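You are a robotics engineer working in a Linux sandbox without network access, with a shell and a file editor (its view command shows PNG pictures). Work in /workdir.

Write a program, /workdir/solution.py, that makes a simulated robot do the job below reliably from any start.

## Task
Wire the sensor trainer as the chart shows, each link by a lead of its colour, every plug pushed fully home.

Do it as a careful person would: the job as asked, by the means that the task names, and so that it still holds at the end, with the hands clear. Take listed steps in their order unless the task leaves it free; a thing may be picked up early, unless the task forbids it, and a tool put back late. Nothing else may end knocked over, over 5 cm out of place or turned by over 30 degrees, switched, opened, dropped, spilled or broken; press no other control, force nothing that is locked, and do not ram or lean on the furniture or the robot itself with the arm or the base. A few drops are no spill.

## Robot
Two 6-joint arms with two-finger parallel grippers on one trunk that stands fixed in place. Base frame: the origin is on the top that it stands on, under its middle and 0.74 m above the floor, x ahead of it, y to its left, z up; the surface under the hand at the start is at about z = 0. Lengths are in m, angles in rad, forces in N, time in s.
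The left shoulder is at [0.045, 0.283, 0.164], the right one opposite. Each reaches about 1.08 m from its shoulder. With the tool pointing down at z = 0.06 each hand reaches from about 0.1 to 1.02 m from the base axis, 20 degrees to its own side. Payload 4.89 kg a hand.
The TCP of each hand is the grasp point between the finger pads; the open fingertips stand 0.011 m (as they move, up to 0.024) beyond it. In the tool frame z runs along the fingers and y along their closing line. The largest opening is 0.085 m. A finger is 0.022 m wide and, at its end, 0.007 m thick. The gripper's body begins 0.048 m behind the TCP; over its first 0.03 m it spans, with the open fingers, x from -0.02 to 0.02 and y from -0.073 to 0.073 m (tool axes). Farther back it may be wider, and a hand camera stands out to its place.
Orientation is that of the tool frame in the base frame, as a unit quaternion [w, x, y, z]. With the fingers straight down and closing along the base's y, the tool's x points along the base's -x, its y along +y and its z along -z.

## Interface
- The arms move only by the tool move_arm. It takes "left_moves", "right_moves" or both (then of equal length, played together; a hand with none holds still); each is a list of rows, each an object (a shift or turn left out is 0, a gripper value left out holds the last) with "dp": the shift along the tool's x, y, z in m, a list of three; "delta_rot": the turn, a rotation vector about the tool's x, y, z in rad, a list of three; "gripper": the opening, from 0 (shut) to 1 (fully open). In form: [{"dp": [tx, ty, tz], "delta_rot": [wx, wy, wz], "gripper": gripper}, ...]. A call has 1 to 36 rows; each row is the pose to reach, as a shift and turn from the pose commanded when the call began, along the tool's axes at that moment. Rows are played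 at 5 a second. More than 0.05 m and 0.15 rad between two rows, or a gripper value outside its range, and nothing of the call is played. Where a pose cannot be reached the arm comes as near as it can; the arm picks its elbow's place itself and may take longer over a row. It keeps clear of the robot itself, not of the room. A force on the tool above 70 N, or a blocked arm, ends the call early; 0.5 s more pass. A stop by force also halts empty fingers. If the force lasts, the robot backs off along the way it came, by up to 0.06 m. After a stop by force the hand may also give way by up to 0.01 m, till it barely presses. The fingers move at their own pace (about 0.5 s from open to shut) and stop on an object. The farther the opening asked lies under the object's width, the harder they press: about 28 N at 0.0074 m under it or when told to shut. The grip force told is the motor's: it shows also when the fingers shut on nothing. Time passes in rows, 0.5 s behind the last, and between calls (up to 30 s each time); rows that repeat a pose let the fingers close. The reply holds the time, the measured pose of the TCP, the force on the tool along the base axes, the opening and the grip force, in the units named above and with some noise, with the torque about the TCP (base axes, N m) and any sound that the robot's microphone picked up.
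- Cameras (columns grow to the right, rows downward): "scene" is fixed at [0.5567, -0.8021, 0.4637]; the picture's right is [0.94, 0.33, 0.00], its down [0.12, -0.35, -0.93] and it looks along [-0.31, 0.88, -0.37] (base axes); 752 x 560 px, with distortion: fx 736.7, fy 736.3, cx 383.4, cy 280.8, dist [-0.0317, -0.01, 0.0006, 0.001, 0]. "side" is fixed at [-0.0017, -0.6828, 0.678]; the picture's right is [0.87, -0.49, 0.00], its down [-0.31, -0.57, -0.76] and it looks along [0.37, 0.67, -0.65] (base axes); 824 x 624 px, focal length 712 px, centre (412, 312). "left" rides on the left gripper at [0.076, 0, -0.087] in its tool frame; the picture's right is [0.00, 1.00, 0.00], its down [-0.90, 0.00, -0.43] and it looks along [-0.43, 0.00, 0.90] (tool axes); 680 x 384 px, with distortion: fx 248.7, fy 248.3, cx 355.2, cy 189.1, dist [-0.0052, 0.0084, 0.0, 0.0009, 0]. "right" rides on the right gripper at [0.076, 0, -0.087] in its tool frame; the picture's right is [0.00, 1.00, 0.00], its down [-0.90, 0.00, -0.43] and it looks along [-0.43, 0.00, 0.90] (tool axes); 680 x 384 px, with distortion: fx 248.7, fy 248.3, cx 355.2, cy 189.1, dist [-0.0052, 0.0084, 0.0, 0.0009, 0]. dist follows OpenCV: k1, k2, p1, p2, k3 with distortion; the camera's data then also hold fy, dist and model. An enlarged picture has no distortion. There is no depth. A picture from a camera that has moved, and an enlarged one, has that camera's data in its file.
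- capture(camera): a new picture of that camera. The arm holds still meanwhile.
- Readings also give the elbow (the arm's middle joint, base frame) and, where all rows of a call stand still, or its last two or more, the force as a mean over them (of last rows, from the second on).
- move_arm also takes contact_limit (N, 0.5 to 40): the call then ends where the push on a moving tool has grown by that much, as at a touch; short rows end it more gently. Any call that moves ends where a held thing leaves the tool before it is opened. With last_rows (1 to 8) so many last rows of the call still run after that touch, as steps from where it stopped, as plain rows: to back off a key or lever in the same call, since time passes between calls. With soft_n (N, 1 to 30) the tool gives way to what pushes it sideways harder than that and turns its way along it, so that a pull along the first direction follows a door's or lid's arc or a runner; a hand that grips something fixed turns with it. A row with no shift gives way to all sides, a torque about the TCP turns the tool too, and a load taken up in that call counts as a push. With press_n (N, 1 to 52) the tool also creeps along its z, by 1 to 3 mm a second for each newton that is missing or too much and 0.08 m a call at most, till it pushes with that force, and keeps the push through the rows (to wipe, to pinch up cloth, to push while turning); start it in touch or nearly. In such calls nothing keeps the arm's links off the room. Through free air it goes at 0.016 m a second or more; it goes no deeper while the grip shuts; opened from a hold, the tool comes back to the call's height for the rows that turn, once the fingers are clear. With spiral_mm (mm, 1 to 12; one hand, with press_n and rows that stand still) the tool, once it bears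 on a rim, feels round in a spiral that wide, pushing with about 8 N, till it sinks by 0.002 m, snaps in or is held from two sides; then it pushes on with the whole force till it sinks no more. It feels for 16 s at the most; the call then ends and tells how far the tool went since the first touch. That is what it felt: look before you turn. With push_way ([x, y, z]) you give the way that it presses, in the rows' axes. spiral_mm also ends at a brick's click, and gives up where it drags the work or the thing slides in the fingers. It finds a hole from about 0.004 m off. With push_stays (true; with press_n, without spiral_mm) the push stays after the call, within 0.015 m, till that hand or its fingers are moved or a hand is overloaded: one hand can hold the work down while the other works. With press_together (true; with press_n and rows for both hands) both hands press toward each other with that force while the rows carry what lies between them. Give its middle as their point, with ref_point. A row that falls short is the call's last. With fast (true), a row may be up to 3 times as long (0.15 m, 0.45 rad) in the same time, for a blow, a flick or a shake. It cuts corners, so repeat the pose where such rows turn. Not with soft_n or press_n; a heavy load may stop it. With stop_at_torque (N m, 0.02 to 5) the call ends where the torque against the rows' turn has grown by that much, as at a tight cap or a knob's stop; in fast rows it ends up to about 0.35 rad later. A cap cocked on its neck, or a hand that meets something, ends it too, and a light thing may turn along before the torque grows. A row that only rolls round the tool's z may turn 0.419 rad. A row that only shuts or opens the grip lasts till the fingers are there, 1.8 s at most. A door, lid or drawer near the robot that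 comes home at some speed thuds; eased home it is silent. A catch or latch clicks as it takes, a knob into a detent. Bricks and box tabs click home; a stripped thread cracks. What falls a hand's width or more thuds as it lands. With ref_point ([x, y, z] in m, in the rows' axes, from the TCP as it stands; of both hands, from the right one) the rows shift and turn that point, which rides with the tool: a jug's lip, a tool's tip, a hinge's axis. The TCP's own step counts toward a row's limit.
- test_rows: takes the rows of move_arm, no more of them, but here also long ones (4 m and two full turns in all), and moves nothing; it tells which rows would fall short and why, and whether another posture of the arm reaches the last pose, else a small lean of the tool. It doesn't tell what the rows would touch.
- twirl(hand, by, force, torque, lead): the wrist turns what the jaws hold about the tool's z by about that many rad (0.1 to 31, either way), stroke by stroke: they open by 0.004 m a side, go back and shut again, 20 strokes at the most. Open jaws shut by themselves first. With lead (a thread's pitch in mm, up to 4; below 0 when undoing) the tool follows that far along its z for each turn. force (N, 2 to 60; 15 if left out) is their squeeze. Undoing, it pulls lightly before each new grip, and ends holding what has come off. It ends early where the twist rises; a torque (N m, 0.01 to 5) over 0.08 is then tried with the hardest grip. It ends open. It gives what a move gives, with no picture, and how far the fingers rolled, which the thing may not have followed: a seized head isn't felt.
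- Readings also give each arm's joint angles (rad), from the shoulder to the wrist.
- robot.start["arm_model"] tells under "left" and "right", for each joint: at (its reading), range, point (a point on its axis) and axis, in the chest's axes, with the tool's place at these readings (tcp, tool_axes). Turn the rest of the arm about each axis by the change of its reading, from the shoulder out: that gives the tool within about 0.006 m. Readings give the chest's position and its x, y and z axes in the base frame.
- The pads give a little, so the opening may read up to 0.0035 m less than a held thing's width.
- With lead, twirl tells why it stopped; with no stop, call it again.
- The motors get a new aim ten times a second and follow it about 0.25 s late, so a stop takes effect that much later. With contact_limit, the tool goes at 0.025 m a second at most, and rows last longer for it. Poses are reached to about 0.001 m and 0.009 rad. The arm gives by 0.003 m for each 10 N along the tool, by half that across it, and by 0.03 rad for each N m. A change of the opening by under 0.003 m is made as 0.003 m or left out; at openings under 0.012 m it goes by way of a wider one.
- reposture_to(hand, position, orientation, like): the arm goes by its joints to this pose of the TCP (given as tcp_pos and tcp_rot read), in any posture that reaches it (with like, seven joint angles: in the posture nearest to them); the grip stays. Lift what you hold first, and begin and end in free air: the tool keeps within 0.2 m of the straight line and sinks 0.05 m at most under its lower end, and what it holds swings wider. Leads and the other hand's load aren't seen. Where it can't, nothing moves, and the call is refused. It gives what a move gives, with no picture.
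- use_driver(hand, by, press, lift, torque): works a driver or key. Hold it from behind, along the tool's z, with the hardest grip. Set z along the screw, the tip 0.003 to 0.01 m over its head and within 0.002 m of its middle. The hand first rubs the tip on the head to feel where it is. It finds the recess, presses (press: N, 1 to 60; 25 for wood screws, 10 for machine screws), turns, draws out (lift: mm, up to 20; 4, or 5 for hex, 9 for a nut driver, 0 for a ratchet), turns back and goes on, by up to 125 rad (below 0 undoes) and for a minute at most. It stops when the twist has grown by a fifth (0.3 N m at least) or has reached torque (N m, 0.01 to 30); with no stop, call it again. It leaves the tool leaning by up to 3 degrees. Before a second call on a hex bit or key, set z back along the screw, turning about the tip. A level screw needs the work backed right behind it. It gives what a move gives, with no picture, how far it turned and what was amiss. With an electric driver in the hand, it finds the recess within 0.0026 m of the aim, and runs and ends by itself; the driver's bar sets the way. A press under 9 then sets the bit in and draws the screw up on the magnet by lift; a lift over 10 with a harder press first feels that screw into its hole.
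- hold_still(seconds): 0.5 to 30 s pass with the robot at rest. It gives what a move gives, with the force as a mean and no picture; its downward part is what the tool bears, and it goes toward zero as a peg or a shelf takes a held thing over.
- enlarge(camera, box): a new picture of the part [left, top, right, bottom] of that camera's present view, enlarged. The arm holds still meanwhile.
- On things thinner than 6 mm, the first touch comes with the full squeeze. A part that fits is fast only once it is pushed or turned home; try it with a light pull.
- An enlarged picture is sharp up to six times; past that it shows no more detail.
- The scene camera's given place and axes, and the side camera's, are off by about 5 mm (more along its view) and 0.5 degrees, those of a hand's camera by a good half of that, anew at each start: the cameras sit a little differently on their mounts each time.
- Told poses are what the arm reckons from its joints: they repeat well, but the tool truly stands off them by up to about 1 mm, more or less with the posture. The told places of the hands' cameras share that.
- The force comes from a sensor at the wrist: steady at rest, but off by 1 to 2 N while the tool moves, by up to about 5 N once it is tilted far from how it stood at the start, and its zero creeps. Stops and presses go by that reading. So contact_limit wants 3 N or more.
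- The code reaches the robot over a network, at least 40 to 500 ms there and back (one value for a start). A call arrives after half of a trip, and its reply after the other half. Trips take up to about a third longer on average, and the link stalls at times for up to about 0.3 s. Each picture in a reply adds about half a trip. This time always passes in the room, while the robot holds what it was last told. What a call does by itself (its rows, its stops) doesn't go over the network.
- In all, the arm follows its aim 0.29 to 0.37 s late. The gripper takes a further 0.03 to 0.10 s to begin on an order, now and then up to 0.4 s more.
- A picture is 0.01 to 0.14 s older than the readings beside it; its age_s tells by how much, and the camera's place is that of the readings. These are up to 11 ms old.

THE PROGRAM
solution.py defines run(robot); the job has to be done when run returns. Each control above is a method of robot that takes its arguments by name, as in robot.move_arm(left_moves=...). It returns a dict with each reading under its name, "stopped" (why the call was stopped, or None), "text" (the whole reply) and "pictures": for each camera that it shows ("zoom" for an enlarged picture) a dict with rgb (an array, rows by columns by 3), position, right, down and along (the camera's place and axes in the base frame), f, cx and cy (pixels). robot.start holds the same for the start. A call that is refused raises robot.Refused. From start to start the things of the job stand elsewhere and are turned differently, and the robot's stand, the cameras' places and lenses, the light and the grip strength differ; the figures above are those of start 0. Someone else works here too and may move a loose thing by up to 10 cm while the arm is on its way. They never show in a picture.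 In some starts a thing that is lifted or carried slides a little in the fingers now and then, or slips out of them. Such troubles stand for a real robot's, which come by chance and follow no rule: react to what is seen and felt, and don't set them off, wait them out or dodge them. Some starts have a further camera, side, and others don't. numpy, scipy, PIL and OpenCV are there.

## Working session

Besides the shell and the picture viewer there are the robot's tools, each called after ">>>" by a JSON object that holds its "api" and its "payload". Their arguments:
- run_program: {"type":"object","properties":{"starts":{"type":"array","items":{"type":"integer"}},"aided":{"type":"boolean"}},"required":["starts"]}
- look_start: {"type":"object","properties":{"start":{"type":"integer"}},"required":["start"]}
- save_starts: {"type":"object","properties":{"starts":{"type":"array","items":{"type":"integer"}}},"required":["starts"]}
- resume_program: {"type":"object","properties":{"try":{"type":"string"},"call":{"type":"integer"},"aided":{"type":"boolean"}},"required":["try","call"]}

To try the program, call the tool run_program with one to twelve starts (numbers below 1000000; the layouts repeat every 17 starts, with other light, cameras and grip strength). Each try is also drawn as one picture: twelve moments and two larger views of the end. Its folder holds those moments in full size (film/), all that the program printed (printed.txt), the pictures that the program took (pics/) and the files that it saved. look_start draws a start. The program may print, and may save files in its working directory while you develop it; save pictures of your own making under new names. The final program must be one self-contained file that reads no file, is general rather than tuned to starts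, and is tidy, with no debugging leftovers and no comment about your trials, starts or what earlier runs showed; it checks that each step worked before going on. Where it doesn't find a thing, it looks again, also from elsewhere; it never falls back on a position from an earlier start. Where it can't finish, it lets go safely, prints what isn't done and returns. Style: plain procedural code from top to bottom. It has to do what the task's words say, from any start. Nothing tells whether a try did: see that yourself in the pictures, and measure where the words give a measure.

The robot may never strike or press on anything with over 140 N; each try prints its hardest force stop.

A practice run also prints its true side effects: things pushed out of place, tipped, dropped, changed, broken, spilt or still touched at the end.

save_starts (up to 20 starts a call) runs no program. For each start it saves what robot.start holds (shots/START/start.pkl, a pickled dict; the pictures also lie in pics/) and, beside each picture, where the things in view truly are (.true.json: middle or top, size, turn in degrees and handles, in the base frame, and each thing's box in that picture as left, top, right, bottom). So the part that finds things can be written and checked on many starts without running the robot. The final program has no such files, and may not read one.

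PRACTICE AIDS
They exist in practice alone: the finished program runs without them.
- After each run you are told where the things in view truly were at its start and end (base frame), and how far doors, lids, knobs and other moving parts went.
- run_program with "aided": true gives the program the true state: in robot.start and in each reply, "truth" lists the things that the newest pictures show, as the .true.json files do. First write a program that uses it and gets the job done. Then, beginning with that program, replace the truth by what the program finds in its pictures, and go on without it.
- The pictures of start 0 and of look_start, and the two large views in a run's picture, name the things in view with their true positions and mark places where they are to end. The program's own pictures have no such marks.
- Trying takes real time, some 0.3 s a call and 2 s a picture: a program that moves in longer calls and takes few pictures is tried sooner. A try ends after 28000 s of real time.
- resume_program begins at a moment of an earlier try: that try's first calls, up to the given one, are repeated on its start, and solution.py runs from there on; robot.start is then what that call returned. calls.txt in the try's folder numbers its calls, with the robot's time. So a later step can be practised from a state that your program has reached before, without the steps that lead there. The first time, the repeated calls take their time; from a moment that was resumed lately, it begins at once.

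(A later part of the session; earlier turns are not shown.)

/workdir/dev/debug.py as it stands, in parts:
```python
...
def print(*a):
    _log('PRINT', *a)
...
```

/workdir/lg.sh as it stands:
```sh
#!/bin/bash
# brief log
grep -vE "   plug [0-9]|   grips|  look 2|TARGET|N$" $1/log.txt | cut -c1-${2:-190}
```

>>> {"api": "run_program", "payload": {"starts": [0,1,2,3,5,6,7,8,9,10], "aided": true}}

```text
start 0: the program ran to its end; ended at 420 s after 352 calls; force stops 0; side effects: none; picture: runs/012_start0/film.png
truly, at the start (base frame, m): yellow lead middle [0.374, 0.217, 0.004]; yellow plug middle [0.307, 0.248, 0.008], turned -78.0 degrees; yellow plug middle [0.318, 0.197, 0.008], turned -78.0 degrees; yellow lead middle [0.343, 0.099, 0.003]; yellow plug middle [0.264, 0.13, 0.008], turned -102.0 degrees; yellow plug middle [0.253, 0.079, 0.008], turned -102.0 degrees; yellow lead middle [0.332, 0.0, 0.003]; yellow plug middle [0.236, 0.03, 0.008], turned -80.0 degrees; yellow plug middle [0.245, -0.021, 0.008], turned -81.0 degrees; blue lead middle [0.29, -0.139, 0.006]; blue plug middle [0.208, -0.084, 0.007], turned -109.0 degrees; blue plug middle [0.191, -0.134, 0.008], turned -104.0 degrees; blue lead middle [0.269, -0.2, 0.004]; blue plug middle [0.17, -0.206, 0.007], turned -72.0 degrees; blue plug middle [0.188, -0.254, 0.008], turned -73.0 degrees; red lead middle [0.203, -0.193, 0.003]
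truly, at the end (base frame, m): yellow lead middle [0.374, 0.217, 0.004]; yellow plug middle [0.307, 0.248, 0.008], turned -78.0 degrees; yellow plug middle [0.318, 0.197, 0.008], turned -78.0 degrees; yellow lead middle [0.343, 0.099, 0.003]; yellow plug middle [0.264, 0.13, 0.008], turned -102.0 degrees; yellow plug middle [0.253, 0.079, 0.008], turned -102.0 degrees; yellow lead middle [0.332, 0.0, 0.003]; yellow plug middle [0.236, 0.03, 0.008], turned -80.0 degrees; yellow plug middle [0.245, -0.021, 0.008], turned -81.0 degrees; blue lead middle [0.276, -0.144, 0.003]; blue plug middle [0.201, -0.078, 0.008], turned -116.0 degrees; blue plug middle [0.176, -0.133, 0.008], turned -111.0 degrees; blue lead middle [0.3, -0.263, 0.004]; blue plug middle [0.216, -0.237, 0.008], turned -86.0 degrees; blue plug middle [0.199, -0.263, 0.008], turned -104.0 degrees; red lead middle [0.319, -0.213, 0.007]

start 1: the program ran to its end; ended at 703 s after 327 calls; force stops 0; side effects: none; picture: runs/012_start1/film.png
truly, at the start (base frame, m): yellow lead middle [0.307, 0.356, 0.003]; yellow plug middle [0.209, 0.353, 0.008], turned -73.0 degrees; yellow plug middle [0.224, 0.304, 0.008], turned -73.0 degrees; yellow lead middle [0.167, 0.052, 0.003]; yellow plug middle [0.084, 0.105, 0.008], turned -107.0 degrees; yellow plug middle [0.069, 0.055, 0.008], turned -107.0 degrees; yellow lead middle [0.244, 0.071, 0.004]; yellow plug middle [0.155, 0.114, 0.008], turned -100.0 degrees; yellow plug middle [0.146, 0.063, 0.007], turned -100.0 degrees; blue lead middle [0.341, -0.048, 0.032]; blue plug middle [0.279, 0.009, 0.008], turned -115.0 degrees; blue plug middle [0.257, -0.038, 0.008], turned -115.0 degrees; blue lead middle [0.255,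 -0.089, 0.003]; blue plug middle [0.159, -0.057, 0.008], turned -87.0 degrees; blue plug middle [0.162, -0.109, 0.008], turned -87.0 degrees; red lead middle [0.328, -0.216, 0.003]
truly, at the end (base frame, m): yellow lead middle [0.307, 0.356, 0.003]; yellow plug middle [0.209, 0.353, 0.008], turned -73.0 degrees; yellow plug middle [0.224, 0.304, 0.008], turned -73.0 degrees; yellow lead middle [0.167, 0.053, 0.003]; yellow plug middle [0.084, 0.105, 0.008], turned -107.0 degrees; yellow plug middle [0.069, 0.055, 0.008], turned -107.0 degrees; yellow lead middle [0.244, 0.072, 0.004]; yellow plug middle [0.159, 0.113, 0.008], turned -102.0 degrees; yellow plug middle [0.143, 0.067, 0.008], turned -97.0 degrees; blue lead middle [0.333, -0.03, 0.09]; blue plug middle [0.271, -0.065, 0.009], turned -79.0 degrees; blue plug middle [0.378, -0.067, 0.054], turned -93.0 degrees; blue lead middle [0.422, -0.057, 0.079]; blue plug middle [0.434, 0.045, 0.054], turned 168.0 degrees; blue plug middle [0.378, -0.125, 0.054], turned -89.0 degrees; red lead middle [0.423, -0.086, 0.118]

start 2: the program ran to its end; ended at 1018 s after 487 calls; force stops 0; side effects: none; picture: runs/012_start2/film.png
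truly, at the start (base frame, m): yellow lead middle [0.377, 0.37, 0.003]; yellow plug middle [0.279, 0.374, 0.008], turned -77.0 degrees; yellow plug middle [0.291, 0.324, 0.008], turned -77.0 degrees; yellow lead middle [0.233, 0.103, 0.003]; yellow plug middle [0.157, 0.119, 0.008], turned -116.0 degrees; yellow plug middle [0.134, 0.073, 0.008], turned -116.0 degrees; yellow lead middle [0.352, 0.057, 0.003]; yellow plug middle [0.265, 0.077, 0.008], turned -65.0 degrees; yellow plug middle [0.286, 0.03, 0.008], turned -65.0 degrees; blue lead middle [0.336, -0.067, 0.003]; blue plug middle [0.256, -0.044, 0.008], turned -106.0 degrees; blue plug middle [0.242, -0.093, 0.008], turned -106.0 degrees; blue lead middle [0.377, -0.145, 0.031]; blue plug middle [0.29, -0.158, 0.008], turned -70.0 degrees; blue plug middle [0.307, -0.207, 0.008], turned -70.0 degrees; red lead middle [0.312, -0.237, 0.003]
truly, at the end (base frame, m): yellow lead middle [0.436, 0.052, 0.148]; yellow plug middle [0.428, 0.107, 0.054], turned -90.0 degrees; yellow plug middle [0.428, -0.005, 0.054], turned -26.0 degrees; yellow lead middle [0.422, 0.152, 0.089]; yellow plug middle [0.428, 0.223, 0.054], turned -83.0 degrees; yellow plug middle [0.428, 0.04, 0.054], turned -37.0 degrees; yellow lead middle [0.44, 0.054, 0.127]; yellow plug middle [0.428, 0.165, 0.054], turned -78.0 degrees; yellow plug middle [0.428, -0.05, 0.054], turned -109.0 degrees; blue lead middle [0.453, -0.02, 0.136]; blue plug middle [0.484, 0.04, 0.054], turned -79.0 degrees; blue plug middle [0.428, -0.117, 0.054], turned -85.0 degrees; blue lead middle [0.44, -0.085, 0.133]; blue plug middle [0.484, -0.005, 0.054], turned -163.0 degrees; blue plug middle [0.428, -0.175, 0.054], turned -132.0 degrees; red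 lead middle [0.498, -0.16, 0.112]

start 3: the program ran to its end; ended at 894 s after 441 calls; force stops 0; side effects: none; picture: runs/012_start3/film.png
truly, at the start (base frame, m): yellow lead middle [0.38, 0.32, 0.003]; yellow plug middle [0.289, 0.356, 0.008], turned -96.0 degrees; yellow plug middle [0.283, 0.305, 0.008], turned -97.0 degrees; yellow lead middle [0.352, 0.193, 0.021]; yellow plug middle [0.259, 0.176, 0.007], turned -62.0 degrees; yellow plug middle [0.284, 0.13, 0.008], turned -62.0 degrees; yellow lead middle [0.294, 0.08, 0.003]; yellow plug middle [0.202, 0.114, 0.008], turned -95.0 degrees; yellow plug middle [0.198, 0.062, 0.008], turned -95.0 degrees; blue lead middle [0.302, -0.054, 0.003]; blue plug middle [0.208, -0.026, 0.008], turned -91.0 degrees; blue plug middle [0.206, -0.078, 0.008], turned -91.0 degrees; blue lead middle [0.359, -0.171, 0.004]; blue plug middle [0.289, -0.155, 0.008], turned -92.0 degrees; blue plug middle [0.288, -0.207, 0.008], turned -92.0 degrees; red lead middle [0.381, -0.281, 0.003]
truly, at the end (base frame, m): yellow lead middle [0.44, 0.085, 0.095]; yellow plug middle [0.428, 0.107, 0.054], turned -86.0 degrees; yellow plug middle [0.428, -0.005, 0.054], turned 20.0 degrees; yellow lead middle [0.421, 0.128, 0.139]; yellow plug middle [0.428, 0.223, 0.054], turned -91.0 degrees; yellow plug middle [0.428, 0.04, 0.054], turned -76.0 degrees; yellow lead middle [0.446, 0.069, 0.076]; yellow plug middle [0.428, 0.165, 0.054], turned -88.0 degrees; yellow plug middle [0.428, -0.05, 0.054], turned 42.0 degrees; blue lead middle [0.479, -0.059, 0.091]; blue plug middle [0.484, 0.04, 0.054], turned -173.0 degrees; blue plug middle [0.428, -0.117, 0.054], turned -94.0 degrees; blue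 lead middle [0.471, -0.092, 0.128]; blue plug middle [0.484, -0.005, 0.054], turned -97.0 degrees; blue plug middle [0.428, -0.175, 0.054], turned -82.0 degrees; red lead middle [0.485, -0.133, 0.09]

start 5: the program ran to its end; ended at 914 s after 441 calls; force stops 0; side effects: none; picture: runs/012_start5/film.png
truly, at the start (base frame, m): yellow lead middle [0.207, 0.105, 0.003]; yellow plug middle [0.131, 0.167, 0.008], turned -114.0 degrees; yellow plug middle [0.11, 0.119, 0.008], turned -114.0 degrees; yellow lead middle [0.236, 0.043, 0.004]; yellow plug middle [0.139, 0.067, 0.008], turned -90.0 degrees; yellow plug middle [0.144, 0.015, 0.008], turned -90.0 degrees; yellow lead middle [0.355, 0.054, 0.004]; yellow plug middle [0.297, 0.086, 0.008], turned -116.0 degrees; yellow plug middle [0.273, 0.042, 0.007], turned -117.0 degrees; blue lead middle [0.364, -0.073, 0.004]; blue plug middle [0.302, -0.035, 0.008], turned -92.0 degrees; blue plug middle [0.3, -0.087, 0.008], turned -92.0 degrees; blue lead middle [0.339, -0.165, 0.004]; blue plug middle [0.246, -0.146, 0.008], turned -75.0 degrees; blue plug middle [0.26, -0.195, 0.008], turned -75.0 degrees; red lead middle [0.273, -0.191, 0.003]
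truly, at the end (base frame, m): yellow lead middle [0.457, 0.132, 0.135]; yellow plug middle [0.429, 0.223, 0.054], turned -81.0 degrees; yellow plug middle [0.428, 0.04, 0.054], turned -42.0 degrees; yellow lead middle [0.443, 0.061, 0.08]; yellow plug middle [0.428, 0.165, 0.054], turned -93.0 degrees; yellow plug middle [0.428, -0.05, 0.054], turned -43.0 degrees; yellow lead middle [0.425, 0.081, 0.098]; yellow plug middle [0.428, -0.005, 0.054], turned -83.0 degrees; yellow plug middle [0.429, 0.107, 0.054], turned -87.0 degrees; blue lead middle [0.469, -0.048, 0.124]; blue plug middle [0.484, 0.04, 0.054], turned -97.0 degrees; blue plug middle [0.428, -0.117, 0.054], turned -85.0 degrees; blue lead middle [0.479, -0.104, 0.09]; blue plug middle [0.484, -0.005, 0.054], turned -128.0 degrees; blue plug middle [0.428, -0.175, 0.054], turned -118.0 degrees; red lead middle [0.443, -0.161, 0.067]

start 6: the program ran to its end; ended at 1086 s after 529 calls; force stops 0; side effects: none; picture: runs/012_start6/film.png
truly, at the start (base frame, m): yellow lead middle [0.32, 0.282, 0.003]; yellow plug middle [0.222, 0.279, 0.008], turned -73.0 degrees; yellow plug middle [0.237, 0.23, 0.008], turned -73.0 degrees; yellow lead middle [0.39, 0.163, 0.042]; yellow plug middle [0.327, 0.165, 0.007], turned -89.0 degrees; yellow plug middle [0.322, 0.103, 0.007], turned -84.0 degrees; yellow lead middle [0.309, 0.075, 0.003]; yellow plug middle [0.211, 0.069, 0.008], turned -71.0 degrees; yellow plug middle [0.228, 0.02, 0.008], turned -71.0 degrees; blue lead middle [0.371, -0.058, 0.003]; blue plug middle [0.317, -0.057, 0.008], turned -60.0 degrees; blue plug middle [0.343, -0.101, 0.008], turned -60.0 degrees; blue lead middle [0.241, -0.122, 0.003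]; blue plug middle [0.148, -0.091, 0.008], turned -93.0 degrees; blue plug middle [0.145, -0.143, 0.008], turned -93.0 degrees; red lead middle [0.308, -0.272, 0.003]
truly, at the end (base frame, m): yellow lead middle [0.449, 0.131, 0.138]; yellow plug middle [0.428, 0.223, 0.054], turned -78.0 degrees; yellow plug middle [0.428, 0.04, 0.054], turned -57.0 degrees; yellow lead middle [0.408, 0.114, 0.059]; yellow plug middle [0.428, 0.107, 0.054], turned -97.0 degrees; yellow plug middle [0.328, 0.107, 0.008], turned -121.0 degrees; yellow lead middle [0.422, 0.076, 0.067]; yellow plug middle [0.428, 0.165, 0.054], turned -68.0 degrees; yellow plug middle [0.428, -0.05, 0.054], turned 57.0 degrees; blue lead middle [0.468, -0.068, 0.093]; blue plug middle [0.484, 0.04, 0.054], turned -102.0 degrees; blue plug middle [0.428, -0.117, 0.054], turned -93.0 degrees; blue lead middle [0.48, -0.098, 0.136]; blue plug middle [0.484, -0.005, 0.054], turned -163.0 degrees; blue plug middle [0.428, -0.175, 0.054], turned -94.0 degrees; red lead middle [0.488, -0.151, 0.129]

start 7: the program ran to its end; ended at 1263 s after 530 calls; force stops 0; side effects: none; picture: runs/012_start7/film.png
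truly, at the start (base frame, m): yellow lead middle [0.336, 0.345, 0.003]; yellow plug middle [0.244, 0.313, 0.008], turned -55.0 degrees; yellow plug middle [0.273, 0.27, 0.008], turned -55.0 degrees; yellow lead middle [0.336, 0.159, 0.003]; yellow plug middle [0.259, 0.204, 0.008], turned -113.0 degrees; yellow plug middle [0.239, 0.157, 0.008], turned -113.0 degrees; yellow lead middle [0.366, 0.056, 0.004]; yellow plug middle [0.297, 0.076, 0.008], turned -68.0 degrees; yellow plug middle [0.316, 0.028, 0.008], turned -68.0 degrees; blue lead middle [0.331, -0.018, 0.007]; blue plug middle [0.233, -0.037, 0.008], turned -60.0 degrees; blue plug middle [0.259, -0.081, 0.008], turned -60.0 degrees; blue lead middle [0.268, -0.098, 0.003]; blue plug middle [0.169, -0.098, 0.008], turned -75.0 degrees; blue plug middle [0.183, -0.148, 0.008], turned -75.0 degrees; red lead middle [0.385, -0.268, 0.003]
truly, at the end (base frame, m): yellow lead middle [0.45, 0.061, 0.13]; yellow plug middle [0.428, 0.165, 0.054], turned -86.0 degrees; yellow plug middle [0.428, -0.05, 0.054], turned -44.0 degrees; yellow lead middle [0.444, 0.142, 0.136]; yellow plug middle [0.428, 0.223, 0.054], turned -77.0 degrees; yellow plug middle [0.428, 0.04, 0.054], turned -33.0 degrees; yellow lead middle [0.416, 0.028, 0.113]; yellow plug middle [0.428, 0.107, 0.054], turned -97.0 degrees; yellow plug middle [0.428, -0.005, 0.054], turned -117.0 degrees; blue lead middle [0.477, -0.062, 0.092]; blue plug middle [0.484, 0.04, 0.054], turned -158.0 degrees; blue plug middle [0.428, -0.117, 0.054], turned -150.0 degrees; blue lead middle [0.45, -0.099, 0.067]; blue plug middle [0.484, -0.005, 0.054], turned 159.0 degrees; blue plug middle [0.428, -0.175, 0.054], turned -92.0 degrees; red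 lead middle [0.472, -0.145, 0.117]

start 8: the program ran to its end; ended at 1227 s after 540 calls; force stops 0; side effects: none; picture: runs/012_start8/film.png
truly, at the start (base frame, m): yellow lead middle [0.306, 0.467, 0.003]; yellow plug middle [0.217, 0.427, 0.008], turned -50.0 degrees; yellow plug middle [0.25, 0.387, 0.008], turned -51.0 degrees; yellow lead middle [0.25, 0.161, 0.003]; yellow plug middle [0.167, 0.214, 0.008], turned -107.0 degrees; yellow plug middle [0.152, 0.165, 0.008], turned -107.0 degrees; yellow lead middle [0.34, 0.188, 0.008]; yellow plug middle [0.241, 0.189, 0.008], turned -69.0 degrees; yellow plug middle [0.261, 0.142, 0.008], turned -68.0 degrees; blue lead middle [0.354, 0.042, 0.003]; blue plug middle [0.277, 0.066, 0.008], turned -89.0 degrees; blue plug middle [0.278, 0.014, 0.008], turned -89.0 degrees; blue lead middle [0.279, -0.047, 0.003]; blue plug middle [0.181, -0.042, 0.008], turned -77.0 degrees; blue plug middle [0.193, -0.093, 0.008], turned -77.0 degrees; red lead middle [0.391, -0.167, 0.003]
truly, at the end (base frame, m): yellow lead middle [0.44, 0.252, 0.071]; yellow plug middle [0.428, 0.323, 0.054], turned -56.0 degrees; yellow plug middle [0.428, 0.14, 0.054], turned -74.0 degrees; yellow lead middle [0.417, 0.175, 0.064]; yellow plug middle [0.428, 0.265, 0.054], turned -76.0 degrees; yellow plug middle [0.428, 0.05, 0.054], turned 60.0 degrees; yellow lead middle [0.42, 0.248, 0.088]; yellow plug middle [0.34, 0.222, 0.008], turned -81.0 degrees; yellow plug middle [0.428, 0.207, 0.054], turned -86.0 degrees; blue lead middle [0.447, 0.026, 0.099]; blue plug middle [0.484, 0.14, 0.054], turned 79.0 degrees; blue plug middle [0.428, -0.017, 0.054], turned -89.0 degrees; blue lead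 middle [0.475, 0.005, 0.139]; blue plug middle [0.484, 0.095, 0.054], turned -137.0 degrees; blue plug middle [0.428, -0.075, 0.054], turned -88.0 degrees; red lead middle [0.473, -0.045, 0.115]

start 9: the program ran to its end; ended at 1295 s after 568 calls; force stops 0; side effects: none; picture: runs/012_start9/film.png
truly, at the start (base frame, m): yellow lead middle [0.322, 0.255, 0.003]; yellow plug middle [0.246, 0.317, 0.008], turned -114.0 degrees; yellow plug middle [0.225, 0.269, 0.008], turned -114.0 degrees; yellow lead middle [0.384, 0.184, 0.037]; yellow plug middle [0.31, 0.234, 0.008], turned -103.0 degrees; yellow plug middle [0.299, 0.184, 0.008], turned -103.0 degrees; yellow lead middle [0.325, 0.118, 0.003]; yellow plug middle [0.227, 0.121, 0.008], turned -76.0 degrees; yellow plug middle [0.239, 0.071, 0.008], turned -76.0 degrees; blue lead middle [0.333, -0.009, 0.008]; blue plug middle [0.235, 0.005, 0.008], turned -81.0 degrees; blue plug middle [0.243, -0.047, 0.008], turned -81.0 degrees; blue lead middle [0.266, -0.062, 0.003]; blue plug middle [0.167, -0.068, 0.008], turned -71.0 degrees; blue plug middle [0.184, -0.117, 0.008], turned -71.0 degrees; red lead middle [0.381, -0.31, 0.003]
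truly, at the end (base frame, m): yellow lead middle [0.473, 0.192, 0.113]; yellow plug middle [0.428, 0.273, 0.054], turned -61.0 degrees; yellow plug middle [0.428, 0.09, 0.054], turned -19.0 degrees; yellow lead middle [0.456, 0.114, 0.132]; yellow plug middle [0.428, 0.157, 0.054], turned -179.0 degrees; yellow plug middle [0.428, 0.045, 0.054], turned -130.0 degrees; yellow lead middle [0.463, 0.112, 0.108]; yellow plug middle [0.428, 0.215, 0.054], turned -85.0 degrees; yellow plug middle [0.428, 0.0, 0.054], turned -56.0 degrees; blue lead middle [0.472, 0.001, 0.083]; blue plug middle [0.484, 0.09, 0.054], turned 156.0 degrees; blue plug middle [0.428, -0.067, 0.054], turned -87.0 degrees; blue lead middle [0.448, -0.045, 0.065]; blue plug middle [0.484, 0.045, 0.054], turned 160.0 degrees; blue plug middle [0.428, -0.125, 0.054], turned -88.0 degrees; red lead middle [0.458, -0.115, 0.069]

start 10: the program ran to its end; ended at 1107 s after 476 calls; force stops 0; side effects: none; picture: runs/012_start10/film.png
truly, at the start (base frame, m): yellow lead middle [0.251, 0.254, 0.003]; yellow plug middle [0.154, 0.268, 0.008], turned -83.0 degrees; yellow plug middle [0.16, 0.217, 0.008], turned -83.0 degrees; yellow lead middle [0.337, 0.173, 0.018]; yellow plug middle [0.254, 0.19, 0.007], turned -85.0 degrees; yellow plug middle [0.258, 0.141, 0.007], turned -85.0 degrees; yellow lead middle [0.306, 0.069, 0.003]; yellow plug middle [0.209, 0.059, 0.008], turned -68.0 degrees; yellow plug middle [0.228, 0.011, 0.008], turned -68.0 degrees; blue lead middle [0.279, -0.041, 0.003]; blue plug middle [0.181, -0.038, 0.008], turned -76.0 degrees; blue plug middle [0.193, -0.088, 0.008], turned -76.0 degrees; blue lead middle [0.321, -0.228, 0.003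]; blue plug middle [0.253, -0.157, 0.008], turned -121.0 degrees; blue plug middle [0.226, -0.202, 0.008], turned -121.0 degrees; red lead middle [0.241, -0.225, 0.01]
truly, at the end (base frame, m): yellow lead middle [0.432, 0.08, 0.076]; yellow plug middle [0.428, -0.005, 0.054], turned 108.0 degrees; yellow plug middle [0.428, 0.107, 0.054], turned -87.0 degrees; yellow lead middle [0.448, 0.135, 0.105]; yellow plug middle [0.428, 0.223, 0.054], turned -72.0 degrees; yellow plug middle [0.428, 0.04, 0.054], turned -8.0 degrees; yellow lead middle [0.447, 0.058, 0.133]; yellow plug middle [0.428, 0.165, 0.054], turned -96.0 degrees; yellow plug middle [0.428, -0.05, 0.054], turned -75.0 degrees; blue lead middle [0.47, -0.106, 0.075]; blue plug middle [0.484, -0.005, 0.054], turned 163.0 degrees; blue plug middle [0.428, -0.175, 0.054], turned -95.0 degrees; blue lead middle [0.475, -0.038, 0.141]; blue plug middle [0.484, 0.04, 0.054], turned -130.0 degrees; blue plug middle [0.428, -0.117, 0.054], turned -95.0 degrees; red lead middle [0.469, -0.143, 0.139]
```

```bash
cd /workdir && for s in 0 1 2 3 5 6 7 8 9 10; do echo "== $s"; grep -E "PRINT|LAY|NOT HOME|real|>>" runs/012_start$s/log.txt | grep -v "heard: snap" | cut -c1-170; done
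```

```text
== 0
[97 164s]   NOT HOME depth 13.8 xy [-0.5, 0.0] F [1.1, -1.3, 8.5]
[98 167s]   LAY DOWN
[110 167s] PRINT SUPPLY to 24 V: the plug does not go home in SUPPLY.
[112 176s]    >> heard: thud [285.0, -214.9, 270.1]
[168 212s] PRINT SUPPLY to 24 V: the right hand cannot reach the red plug.
[176 236s]    >> left hand out of reach, approached as far as the arm can: row 2 (row 2: joint 3 at its end (1 is at the shoulder); short by 0.03 m and 0.122 rad) [388.7,
[182 264s]    >> left hand out of reach, approached as far as the arm can: row 8 (row 8: joint 3 at its end (1 is at the shoulder); short by 0.026 m and 0.07 rad) [339.8,
[225 267s] PRINT SUPPLY to 24 V: the left hand cannot reach the red plug.
[282 318s] PRINT SUPPLY to 24 V: the right hand cannot reach the red plug.
[286 338s]    >> left hand out of reach, approached as far as the arm can: row 6 (row 6: the arm would meet the other arm; short by 0.01 m and 0.035 rad) [244.0, -232.4, 
[288 340s]    >> left hand out of reach, approached as far as the arm can: row 3 (row 3: joint 3 at its end (1 is at the shoulder); short by 0.004 m and 0.017 rad) [349.2
[290 342s]    >> left hand out of reach, approached as far as the arm can: row 1 (row 1: joint 3 at its end (1 is at the shoulder); short by 0.031 m and 0.105 rad) [349.3
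[292 343s]    >> left hand out of reach, approached as far as the arm can: row 1 (row 1: joint 3 at its end (1 is at the shoulder); short by 0.031 m and 0.017 rad) [351.7
[296 369s]    >> left hand out of reach, approached as far as the arm can: row 6 (row 6: joint 3 at its end (1 is at the shoulder); short by 0.024 m and 0.07 rad) [342.8,
[339 372s] PRINT SUPPLY to 24 V: the left hand cannot reach the red plug.
[352 420s] PRINT 0
[352 420s] real 875
== 1
[78 144s] PRINT SUPPLY to 24 V: the loose end for 24 V is not found.
[228 485s]   LAY DOWN
[231 492s] PRINT LAMP to OUT 1: the plug lay too awkwardly for a grip that can plug it in.
[244 511s]    >> right hand out of reach, approached as far as the arm can: row 7 (row 7: the arm would meet the other arm; short by 0.004 m and 0.017 rad) [237.0, 110.6,
[255 542s]   LAY DOWN
[258 548s] PRINT LAMP to OUT 1: the plug lay too awkwardly for a grip that can plug it in.
[282 600s]   LAY DOWN
[285 606s] PRINT LAMP to OUT 1: the plug lay too awkwardly for a grip that can plug it in.
[309 659s]   LAY DOWN
[312 665s] PRINT LAMP to OUT 1: the plug lay too awkwardly for a grip that can plug it in.
[327 703s] PRINT 5
[327 703s] real 1370
== 2
[91 168s]    >> stopped in row 5 (right hand): the held thing left the tool [365.7, -205.7, 72.7]
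[91 168s] PRINT SUPPLY to 24 V: the way is blocked.
[124 234s]    >> heard: thud [326.8, -48.1, 268.5]
[179 348s]   LAY DOWN
[182 355s] PRINT BUZZER to OUT 2: the plug lay too awkwardly for a grip that can plug it in.
[487 1018s] PRINT 12
[487 1018s] real 2083
== 3
[441 894s] PRINT 12
[441 894s] real 1818
== 5
[441 914s] PRINT 12
[441 914s] real 1901
== 6
[209 386s] PRINT LAMP to OUT 1: the loose end for OUT 1 is not found.
[427 846s]   LAY DOWN
[430 851s] PRINT LIMIT to IN 2: the plug lay too awkwardly for a grip that can plug it in.
[454 904s]   LAY DOWN
[457 910s] PRINT LIMIT to IN 2: the plug lay too awkwardly for a grip that can plug it in.
[488 976s]   NOT HOME depth 8.2 xy [-0.5, -0.6] F [-3.3, 0.5, 7.6]
[494 987s]   NOT HOME depth 8.2 xy [-0.5, -0.0] F [-3.7, -1.7, 6.9]
[495 989s]   LAY DOWN
[498 998s] PRINT LIMIT to IN 2: the plug does not go home in IN 2.
[516 1044s] PRINT LIMIT to IN 2: the yellow plug is no longer where it was seen.
[529 1086s] PRINT 11
[529 1086s] real 2318
== 7
[54 115s]    >> stopped in row 5 (right hand): the held thing left the tool [351.6, -311.7, 78.1]
[54 115s] PRINT SUPPLY to 24 V: the plug is not between the fingers.
[80 177s]    >> stopped in row 11 (right hand): the held thing left the tool [238.7, -233.1, 80.1]
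[80 177s] PRINT SUPPLY to 24 V: the plug is not between the fingers.
[246 561s]   NOT HOME depth 8.0 xy [0.3, -0.0] F [-0.9, 0.4, 10.2]
[252 574s]   NOT HOME depth 8.8 xy [0.1, 0.3] F [0.1, 0.7, 10.3]
[253 576s]   LAY DOWN
[256 585s] PRINT LAMP to OUT 1: the plug does not go home in LAMP.
[530 1263s] PRINT 11
[530 1263s] real 2393
== 8
[76 146s]    >> right hand out of reach, approached as far as the arm can: row 7 (row 7: joint 3 at its end (1 is at the shoulder); short by 0.022 m and 0.052 rad) [351.3
[140 281s]    >> right hand out of reach, approached as far as the arm can: row 7 (row 7: joint 3 at its end (1 is at the shoulder); short by 0.022 m and 0.052 rad) [350.
[204 417s]    >> right hand out of reach, approached as far as the arm can: row 7 (row 7: joint 3 at its end (1 is at the shoulder); short by 0.024 m and 0.07 rad) [351.4
[383 831s]    >> stopped in row 10 (left hand): the force on the tool changed by as much as was asked [260.2, 266.1, 33.8]
[383 831s] PRINT LIMIT to IN 2: the fingers do not get down beside the plug.
[458 1006s]   NOT HOME depth 14.2 xy [8.9, 0.9] F [2.0, 0.7, 10.3]
[467 1023s]   NOT HOME depth 5.2 xy [4.8, 0.5] F [0.8, 0.8, 11.3]
[468 1026s]   LAY DOWN
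[471 1034s]    >> stopped in row 16 (left hand): the force on the tool changed by as much as was asked [331.1, 206.0, 44.5]
[471 1034s] PRINT LIMIT to IN 2: the plug does not go home in IN 2.
[495 1099s]   LAY DOWN
[498 1105s] PRINT LIMIT to IN 2: the plug lay too awkwardly for a grip that can plug it in.
[522 1169s]   LAY DOWN
[525 1175s] PRINT LIMIT to IN 2: the plug lay too awkwardly for a grip that can plug it in.
[540 1227s] PRINT 11
[540 1227s] real 2563
== 9
[191 413s]   NOT HOME depth 13.6 xy [0.5, 0.5] F [1.0, 0.8, 9.1]
[197 426s]   NOT HOME depth 8.9 xy [0.0, 0.4] F [-0.7, -2.7, 8.7]
[198 428s]   LAY DOWN
[201 437s] PRINT LAMP to OUT 1: the plug does not go home in LAMP.
[234 512s]   NOT HOME depth 12.7 xy [0.3, 0.3] F [3.4, -4.0, 9.2]
[240 524s]   NOT HOME depth 9.0 xy [-0.0, 0.2] F [0.7, -2.0, 6.3]
[241 527s]   LAY DOWN
[244 536s] PRINT LAMP to OUT 1: the plug does not go home in LAMP.
[277 612s]   NOT HOME depth 10.4 xy [1.4, 0.4] F [3.0, -1.9, 7.2]
[283 624s]   NOT HOME depth 9.9 xy [0.4, 0.1] F [3.2, -3.1, 8.6]
[284 627s]   LAY DOWN
[287 636s] PRINT LAMP to OUT 1: the plug does not go home in LAMP.
[413 912s]    >> stopped in row 10 (left hand): the force on the tool changed by as much as was asked [376.0, 247.4, 34.3]
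[568 1295s] PRINT 12
[568 1295s] real 2733
== 10
[264 602s]    >> stopped in row 9 (left hand): the arm was blocked (arm near the robot's body) [169.0, 270.9, 235.8]
[264 602s] PRINT METAL to IN 1: the way to the plug is blocked.
[476 1106s] PRINT 12
[476 1106s] real 2136
```

```bash
cd /workdir && ./lg.sh runs/012_start0 230 | sed -n 1,75p | grep -v unreachable
```

```text
[32 60s] CHART [('METAL', 'IN 1', 'yellow'), ('LIGHT', 'IN 3', 'yellow'), ('LIMIT', 'IN 2', 'yellow'), ('LAMP', 'OUT 1', 'blue'), ('BUZZER', 'OUT 2', 'blue'), ('SUPPLY', '24 V', 'red')]
[44 78s] SURVEY 1 right
[44 78s]   leads [(0, 1, 9.8, 320), (3, 5, 6.3, 315), (2, 4, 6.2, 315), (9, 11, 13.4, 330), (8, 10, 8.7, 305), (6, 7, 6.9, 310)]
[48 100s]   inspect red  [108, -215, 8] hd -3 tilt 90 lk [0.46, 0.18, 0.77]
[63 108s]   look 1 red  [108, -215, 8] hd -2 tilt 90 lk [0.53, 0.17, 0.82]
[66 115s]   picked tip [20.4, 0.0, 35.4] w 0.0148 28.3
[66 115s]   STYLE 0.22
[74 120s]   heading -0.45
[76 126s]   held contrast 0.63 end -1.29 mid 1.05 width 8.293 red  [430, -282, 99] hd -81 tilt 0 lk [0.53, 0.17, 0.82]
[78 131s]    nudge -7.5 went [0.3, 1.9, -2.2] dF [-0.8, 5.9, 17.0] T [-0.18, -0.62, 0.26]
[81 136s]    nudge -7.5 went [-1.0, 1.5, -1.9] dF [-1.9, 4.0, 16.6] T [-0.18, -0.55, 0.21]
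[84 141s]    nudge -7.5 went [0.0, 1.4, -2.8] dF [0.4, 3.3, 12.7] T [-0.1, -0.43, 0.29]
[87 146s]    nudge -7.5 went [-0.7, -0.3, -2.4] dF [-1.3, 0.0, 14.2] T [-0.35, -0.37, 0.02]
[90 151s]    nudge -7.5 went [0.1, 1.2, -5.0] dF [-0.1, 3.2, 9.8] T [-0.12, -0.29, 0.18]
[93 155s]   held contrast 1.19 end 1.13 mid 0.10 width 8.290 red  [426, -280, 101] hd 88 tilt 0 lk [0.53, 0.17, 0.82]
[95 160s]    nudge -7.5 went [-0.9, 0.4, -6.1] dF [-2.5, -0.6, 3.1] T [-0.06, -0.17, 0.28]
[96 163s]    nudge -17.9 went [-0.2, -0.2, -11.7] dF [1.5, -0.8, 20.5] T [-0.28, -0.6, 0.14]
[97 164s]   NOT HOME depth 13.8 xy [-0.5, 0.0] F [1.1, -1.3, 8.5]
[110 167s] PRINT SUPPLY to 24 V: the plug does not go home in SUPPLY.
[112 176s]    >> heard: thud [285.0, -214.9, 270.1]
[124 192s] SURVEY 2 right
[124 192s]   leads [(0, 1, 11.6, 310), (3, 5, 9.2, 315), (2, 4, 36.4, 305), (9, 10, 8.7, 305), (7, 11, 12.6, 330), (6, 8, 6.8, 310)]
[128 212s]   inspect red  [326, -225, 13] hd -158 tilt 89 lk [0.77, 0.16, 0.86]
```

```bash
cd /workdir && ./lg.sh runs/012_start9 210 | awk '{n=substr($1,2)+0} n>=170 && n<=330' | grep -v unreachable
```

```text
[172 358s] SURVEY 5 right
[172 358s]   leads [(0, 1, 25.5, 270), (4, 5, 5.7, 315), (2, 3, 18.9, 290), (11, 12, 6.8, 315), (9, 10, 6.1, 315), (7, 8, 5.9, 315)]
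[176 383s]   inspect blue  [329, -85, 12] hd 40 tilt 68 lk [0.68, 0.18, 0.79] TRUE err [-0.0, 0.4, 0.1] hd 31 tilt 68
[179 388s]   look 1 blue  [329, -84, 12] hd 40 tilt 68 lk [0.6, 0.16, 0.78] TRUE err [0.3, 0.6, 0.3] hd 31 tilt 68
[182 396s]   picked tip [15.6, -0.0, 37.8] w 0.0147 22.7
[182 396s]   STYLE 0.08
[185 399s]   heading -0.75
[187 404s]   held contrast 1.14 end -1.24 mid 0.28 width 9.832 blue  [428, -66, 98] hd -178 tilt 0 lk [0.6, 0.16, 0.78] TRUE err [0.1, -0.0, -0.5] hd -66 tilt 0
[189 409s]    nudge -7.5 went [0.5, -0.2, -6.4] dF [0.8, -0.8, 3.1] T [-0.12, -0.15, 0.01]
[190 412s]    nudge -17.4 went [-0.1, 0.4, -11.0] dF [-0.6, -1.6, 18.0] T [-0.43, -0.23, -0.02]
[191 413s]   NOT HOME depth 13.6 xy [0.5, 0.5] F [1.0, 0.8, 9.1]
[193 416s]   held contrast 1.13 end 5.01 mid -0.55 width 8.342 blue  [428, -67, 102] hd -53 tilt 0 lk [0.6, 0.16, 0.78] TRUE err [-1.4, 1.1, -0.1] hd -66 tilt 3
[195 421s]    nudge -7.5 went [-0.4, 0.3, -6.1] dF [-0.6, -1.1, 4.3] T [-0.12, -0.17, 0.05]
[196 424s]    nudge -17.5 went [-0.2, 1.1, -6.3] dF [-5.9, -3.7, 31.9] T [-0.55, -0.19, -0.13]
[197 426s]   NOT HOME depth 8.9 xy [0.0, 0.4] F [-0.7, -2.7, 8.7]
[201 437s] PRINT LAMP to OUT 1: the plug does not go home in LAMP.
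[215 458s] SURVEY 6 right
[215 458s]   leads [(0, 1, 23.7, 255), (4, 5, 5.5, 315), (2, 3, 10.6, 310), (11, 12, 6.7, 315), (9, 10, 6.0, 315), (7, 8, 6.3, 315)]
[219 484s]   inspect blue  [323, -64, 13] hd -4 tilt 65 lk [0.67, 0.14, 0.78] TRUE err [0.3, -0.4, 0.1] hd -7 tilt 65
[222 488s]   look 1 blue  [324, -64, 13] hd -4 tilt 65 lk [0.56, 0.16, 0.79] TRUE err [0.5, -0.2, 0.2] hd -7 tilt 65
[225 496s]   picked tip [16.7, -0.0, 38.1] w 0.0147 22.9
[225 496s]   STYLE 0.08
[228 498s]   heading -0.3
[230 502s]   held contrast 1.48 end -0.68 mid 0.17 width 8.143 blue  [428, -66, 99] hd -172 tilt 0 lk [0.56, 0.16, 0.79] TRUE err [0.3, -0.1, -0.1] hd -24 tilt 0
[232 507s]    nudge -7.5 went [0.1, 0.2, -5.7] dF [2.1, -1.9, 3.6] T [-0.01, -0.19, 0.08]
[233 511s]    nudge -18.0 went [-0.5, 0.4, -10.8] dF [-2.5, -1.8, 19.6] T [-0.09, -0.29, 0.11]
[234 512s]   NOT HOME depth 12.7 xy [0.3, 0.3] F [3.4, -4.0, 9.2]
[236 514s]   held contrast 1.75 end 4.62 mid -0.26 width 8.360 blue  [428, -67, 101] hd -63 tilt 0 lk [0.56, 0.16, 0.79] TRUE err [-1.4, 0.2, -0.2] hd -24 tilt 3
[238 520s]    nudge -7.5 went [0.0, 0.3, -6.0] dF [0.4, -1.1, 4.5] T [0.05, -0.06, 0.1]
[239 523s]    nudge -17.5 went [-0.4, 0.6, -6.4] dF [-1.9, -3.7, 26.9] T [-0.26, -0.36, 0.07]
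[240 524s]   NOT HOME depth 9.0 xy [-0.0, 0.2] F [0.7, -2.0, 6.3]
[244 536s] PRINT LAMP to OUT 1: the plug does not go home in LAMP.
[258 558s] SURVEY 7 right
[258 558s]   leads [(0, 1, 22.6, 275), (4, 5, 6.0, 315), (2, 3, 10.0, 305), (11, 12, 6.4, 315), (9, 10, 5.6, 320), (7, 8, 6.1, 315)]
[262 584s]   inspect blue  [323, -62, 13] hd -5 tilt 65 lk [0.64, 0.15, 0.78] TRUE err [1.0, 0.2, -0.4] hd -6 tilt 65
[265 588s]   look 1 blue  [323, -62, 13] hd -5 tilt 65 lk [0.54, 0.16, 0.8] TRUE err [1.2, 0.4, -0.3] hd -6 tilt 65
[268 596s]   picked tip [15.2, 0.0, 37.7] w 0.0147 23.0
[268 596s]   STYLE 0.08
[271 599s]   heading -0.3
[273 602s]   held contrast 1.41 end -1.27 mid 0.30 width 8.223 blue  [428, -66, 98] hd 36 tilt 0 lk [0.54, 0.16, 0.8] TRUE err [0.1, -0.1, -0.3] hd -19 tilt 2
[275 608s]    nudge -7.5 went [0.6, 0.2, -6.8] dF [0.9, 1.8, 3.0] T [0.15, -0.12, 0.19]
[276 611s]    nudge -17.3 went [0.3, 0.6, -7.3] dF [0.7, -2.7, 25.5] T [-0.11, -0.41, 0.13]
[277 612s]   NOT HOME depth 10.4 xy [1.4, 0.4] F [3.0, -1.9, 7.2]
[279 615s]   held contrast 1.48 end 1.19 mid -0.24 width 8.156 blue  [428, -67, 98] hd -140 tilt 0 lk [0.54, 0.16, 0.8] TRUE err [0.3, 0.2, -0.8] hd -18 tilt 1
[281 620s]    nudge -7.5 went [0.5, 0.0, -5.8] dF [0.3, -0.4, 3.6] T [0.11, -0.07, 0.13]
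[282 623s]    nudge -17.7 went [-0.8, 0.6, -7.5] dF [-2.0, -4.4, 26.5] T [-0.32, -0.2, 0.03]
[283 624s]   NOT HOME depth 9.9 xy [0.4, 0.1] F [3.2, -3.1, 8.6]
[287 636s] PRINT LAMP to OUT 1: the plug does not go home in LAMP.
[301 656s] SURVEY 8 right
[301 656s]   leads [(0, 1, 19.4, 265), (4, 5, 6.1, 315), (2, 3, 13.6, 300), (11, 12, 7.9, 320), (9, 10, 6.3, 315), (7, 8, 6.4, 315)]
[305 679s]   inspect blue  [322, -66, 13] hd -5 tilt 65 lk [0.52, 0.14, 0.78] TRUE err [0.9, 0.1, -0.4] hd -3 tilt 65
[308 684s]   look 1 blue  [322, -66, 13] hd -4 tilt 65 lk [0.36, 0.17, 0.8] TRUE err [1.1, 0.2, -0.3] hd -3 tilt 65
[311 691s]   picked tip [16.8, -0.0, 38.1] w 0.0147 23.3
[311 691s]   STYLE 0.08
[314 694s]   heading -0.0
[316 698s]   held contrast 1.45 end -0.70 mid 0.29 width 8.320 blue  [428, -65, 99] hd 92 tilt 0 lk [0.36, 0.17, 0.8] TRUE err [0.0, 0.7, -0.8] hd 4 tilt 1
[318 703s]    nudge -7.5 went [0.5, -0.3, -6.1] dF [1.2, -1.3, 3.6] T [0.09, -0.06, 0.15]
[319 706s]    >> heard: snap [412.5, -66.9, 69.0]
[319 706s]    nudge -17.7 went [-0.2, 0.1, -9.5] dF [0.3, -0.2, 23.0] T [-0.1, -0.39, 0.19]
[320 707s]   HOME depth 11.9 xy [0.8, 0.2] F [4.2, -3.1, 9.3]
```

View /workdir/runs/012_start0/film.png

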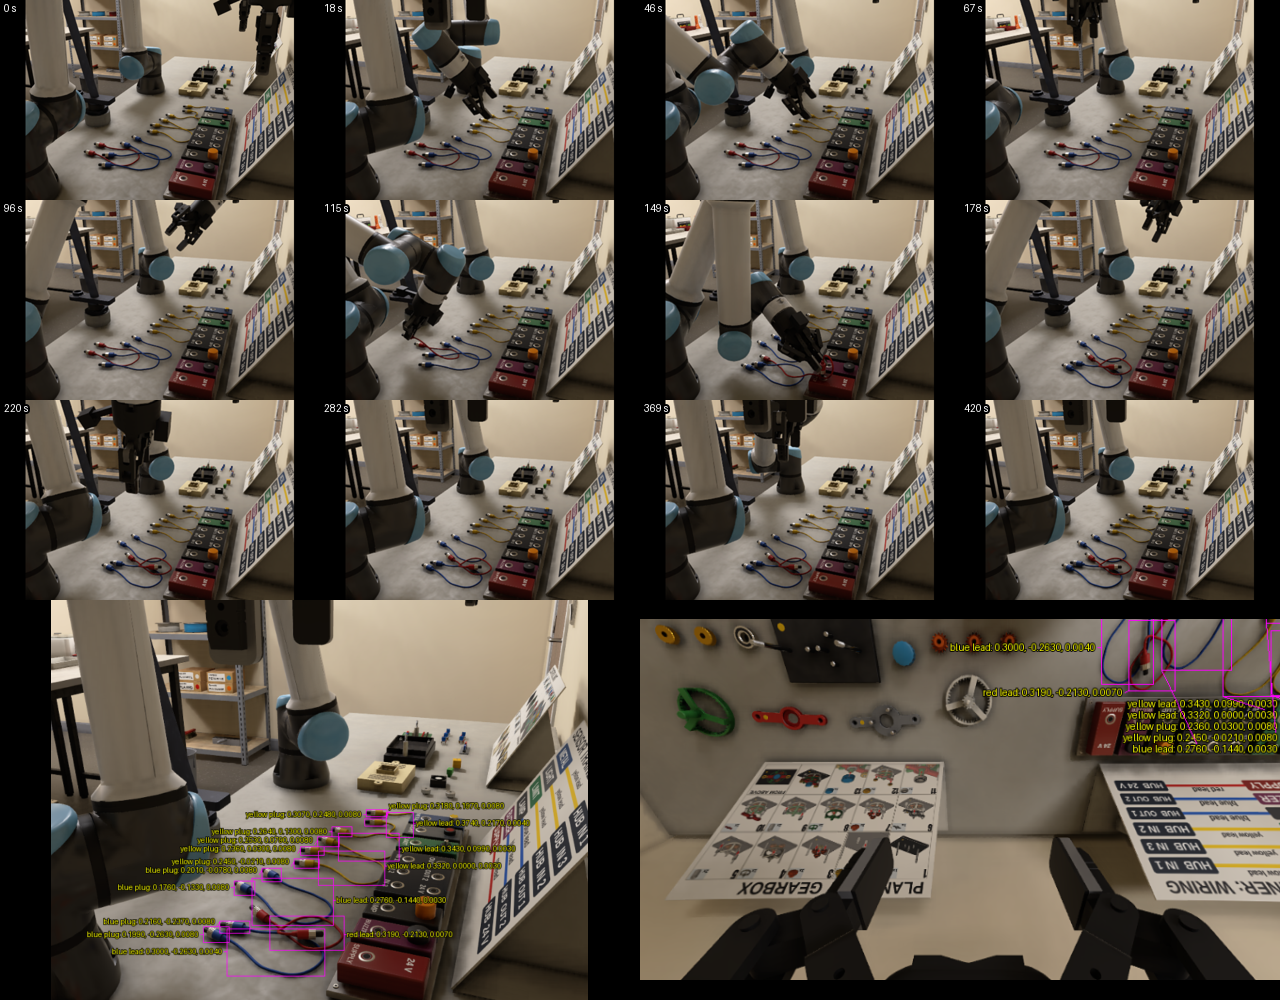

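```bash
cd /workdir && cat > dev/pushes.py <<'E'
import re,sys
for d in sys.argv[1:]:
    L=open(d+'/log.txt').read().split('\n'); out=[]
    for i,l in enumerate(L):
        if 'picked' in l: g=l.split()[-1]; probes=0
        if 'nudge -7.5' in l:
            probes+=1; p=eval(l.split('dF ')[1].split(' T')[0])
        if 'HOME' in l:
            n=[x for x in L[i-3:i] if 'nudge' in x][-1]
            F=eval(n.split('dF ')[1].split(' T')[0]); dep=l.split('depth ')[1].split()[0]
            out.append(f"{'X' if 'NOT' in l else ''}{dep}/{F[2]+p[2]:.0f}N"+(f'/p{probes}' if probes>1 else '')); probes=0
    print(d[-7:],g,' '.join(out))
E
python3 dev/pushes.py runs/012_*; ./lg.sh runs/012_start7 200 | tail -22
```

```text
_start0 28.3 X13.8/24N/p6
_start1 41.8 11.7/30N 10.9/27N 12.6/23N 11.1/26N 10.9/30N
start10 40.8 11.3/27N 11.7/26N/p3 12.4/23N 11.5/27N/p3 12.0/26N/p3 11.2/25N 12.9/25N 11.0/29N/p2 11.2/26N 11.3/24N 11.6/28N 11.4/26N
_start2 27.6 11.9/26N 11.3/28N 10.8/28N 11.1/26N 12.6/24N 11.2/25N 11.3/30N 11.1/28N 10.8/28N 11.3/25N 11.0/27N 11.7/24N
_start3 42.7 11.8/27N 11.7/24N 11.6/30N 10.9/25N 11.7/27N 11.4/26N 11.7/26N 11.7/28N 11.1/29N 11.5/26N/p3 11.0/27N 10.7/28N
_start5 41.6 11.8/28N 11.4/24N 11.4/30N 11.2/24N 11.4/29N 11.8/22N 11.0/31N 10.9/25N 10.8/29N/p3 11.2/26N 11.1/28N 10.6/26N
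_start6 38.9 11.4/27N 10.9/25N 13.1/21N 11.0/26N 11.2/30N 11.0/26N 11.4/27N 11.2/27N 11.1/27N 11.2/26N 12.2/23N X8.2/33N X8.2/35N
_start7 34.1 10.8/29N 11.3/26N 12.6/24N 11.9/22N X8.0/35N X8.8/33N 11.0/30N 12.8/20N 11.3/27N 11.4/27N 11.5/26N 11.2/26N 11.1/31N 11.0/25N
_start8 27.6 11.6/27N 11.2/24N 12.8/20N 11.2/24N 12.7/24N 10.8/22N 12.9/25N 11.0/28N 12.2/27N 11.3/28N 13.0/24N X14.2/22N/p4 X5.2/44N/p2
_start9 22.7 11.9/26N 11.6/25N 12.4/22N 11.4/22N X13.6/21N X8.9/36N X12.7/23N X9.0/31N X10.4/28N X9.9/30N 11.9/27N 11.6/22N 14.1/22N 13.6/22N 11.9/26N 11.9/28N 12.9/22N 11.0/25N
[475 1111s]   STYLE 0.08
[478 1115s]   heading -0.0
[480 1119s]   held contrast 1.61 end 0.32 mid 0.57 width 11.402 yellow  [426, 108, 101] hd -180 tilt 0 lk [0.63, 0.12, 0.85] TRUE err [-1.4, -0.0, 0.2] hd -7 tilt 1
[482 1124s]    nudge -7.5 went [0.7, -0.9, -5.9] dF [0.9, -0.8, 3.7] T [-0.16, -0.33, -0.13]
[483 1127s]    >> heard: snap [408.3, 106.7, 66.7]
[483 1127s]    nudge -18.0 went [-0.5, 0.2, -9.0] dF [0.1, 0.2, 27.1] T [-0.04, -0.64, -0.1]
[484 1129s]   HOME depth 11.1 xy [0.7, -0.5] F [0.8, -2.4, 7.4]
[498 1153s] SURVEY 15 left
[498 1153s]   leads [(3, 4, 11.5, 320), (1, 2, 11.5, 310), (9, 10, 8.0, 310), (7, 8, 5.9, 315), (5, 6, 5.8, 315)]
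[502 1182s]   inspect yellow  [368, 59, 17] hd 38 tilt 55 lk [0.66, 0.15, 0.81] TRUE err [-1.1, 1.2, 1.9] hd 7 tilt 56
[505 1187s]   look 1 yellow  [368, 59, 17] hd 38 tilt 54 lk [0.56, 0.15, 0.83] TRUE err [-1.0, 1.4, 2.0] hd 7 tilt 56
[508 1195s]   picked tip [16.2, 0.0, 38.1] w 0.0148 34.1
[509 1195s]   heading -0.0
[511 1199s]   held contrast 0.76 end -0.49 mid -0.19 width 10.475 yellow  [427, -4, 99] hd -143 tilt 0 lk [0.56, 0.15, 0.83] TRUE err [-1.9, -0.2, 1.0] hd -26 tilt 3
[513 1204s]    nudge -7.5 went [0.9, -0.5, -6.0] dF [-0.1, -2.4, 3.2] T [-0.2, -0.23, -0.06]
[514 1208s]    >> heard: snap [409.8, -5.3, 70.0]
[514 1208s]    nudge -18.2 went [-1.1, -0.6, -9.1] dF [-1.1, 2.0, 21.7] T [-0.08, -0.64, -0.03]
[515 1210s]   HOME depth 11.0 xy [0.2, -1.4] F [-0.8, 1.6, 6.3]
[529 1231s] SURVEY 16 left
[529 1231s]   leads [(3, 4, 47.0, 235), (1, 2, 31.6, 340), (10, 11, 8.3, 315), (8, 9, 5.4, 315), (6, 7, 5.8, 315)]
[530 1263s] PRINT 11
[530 1263s] real 2393
```

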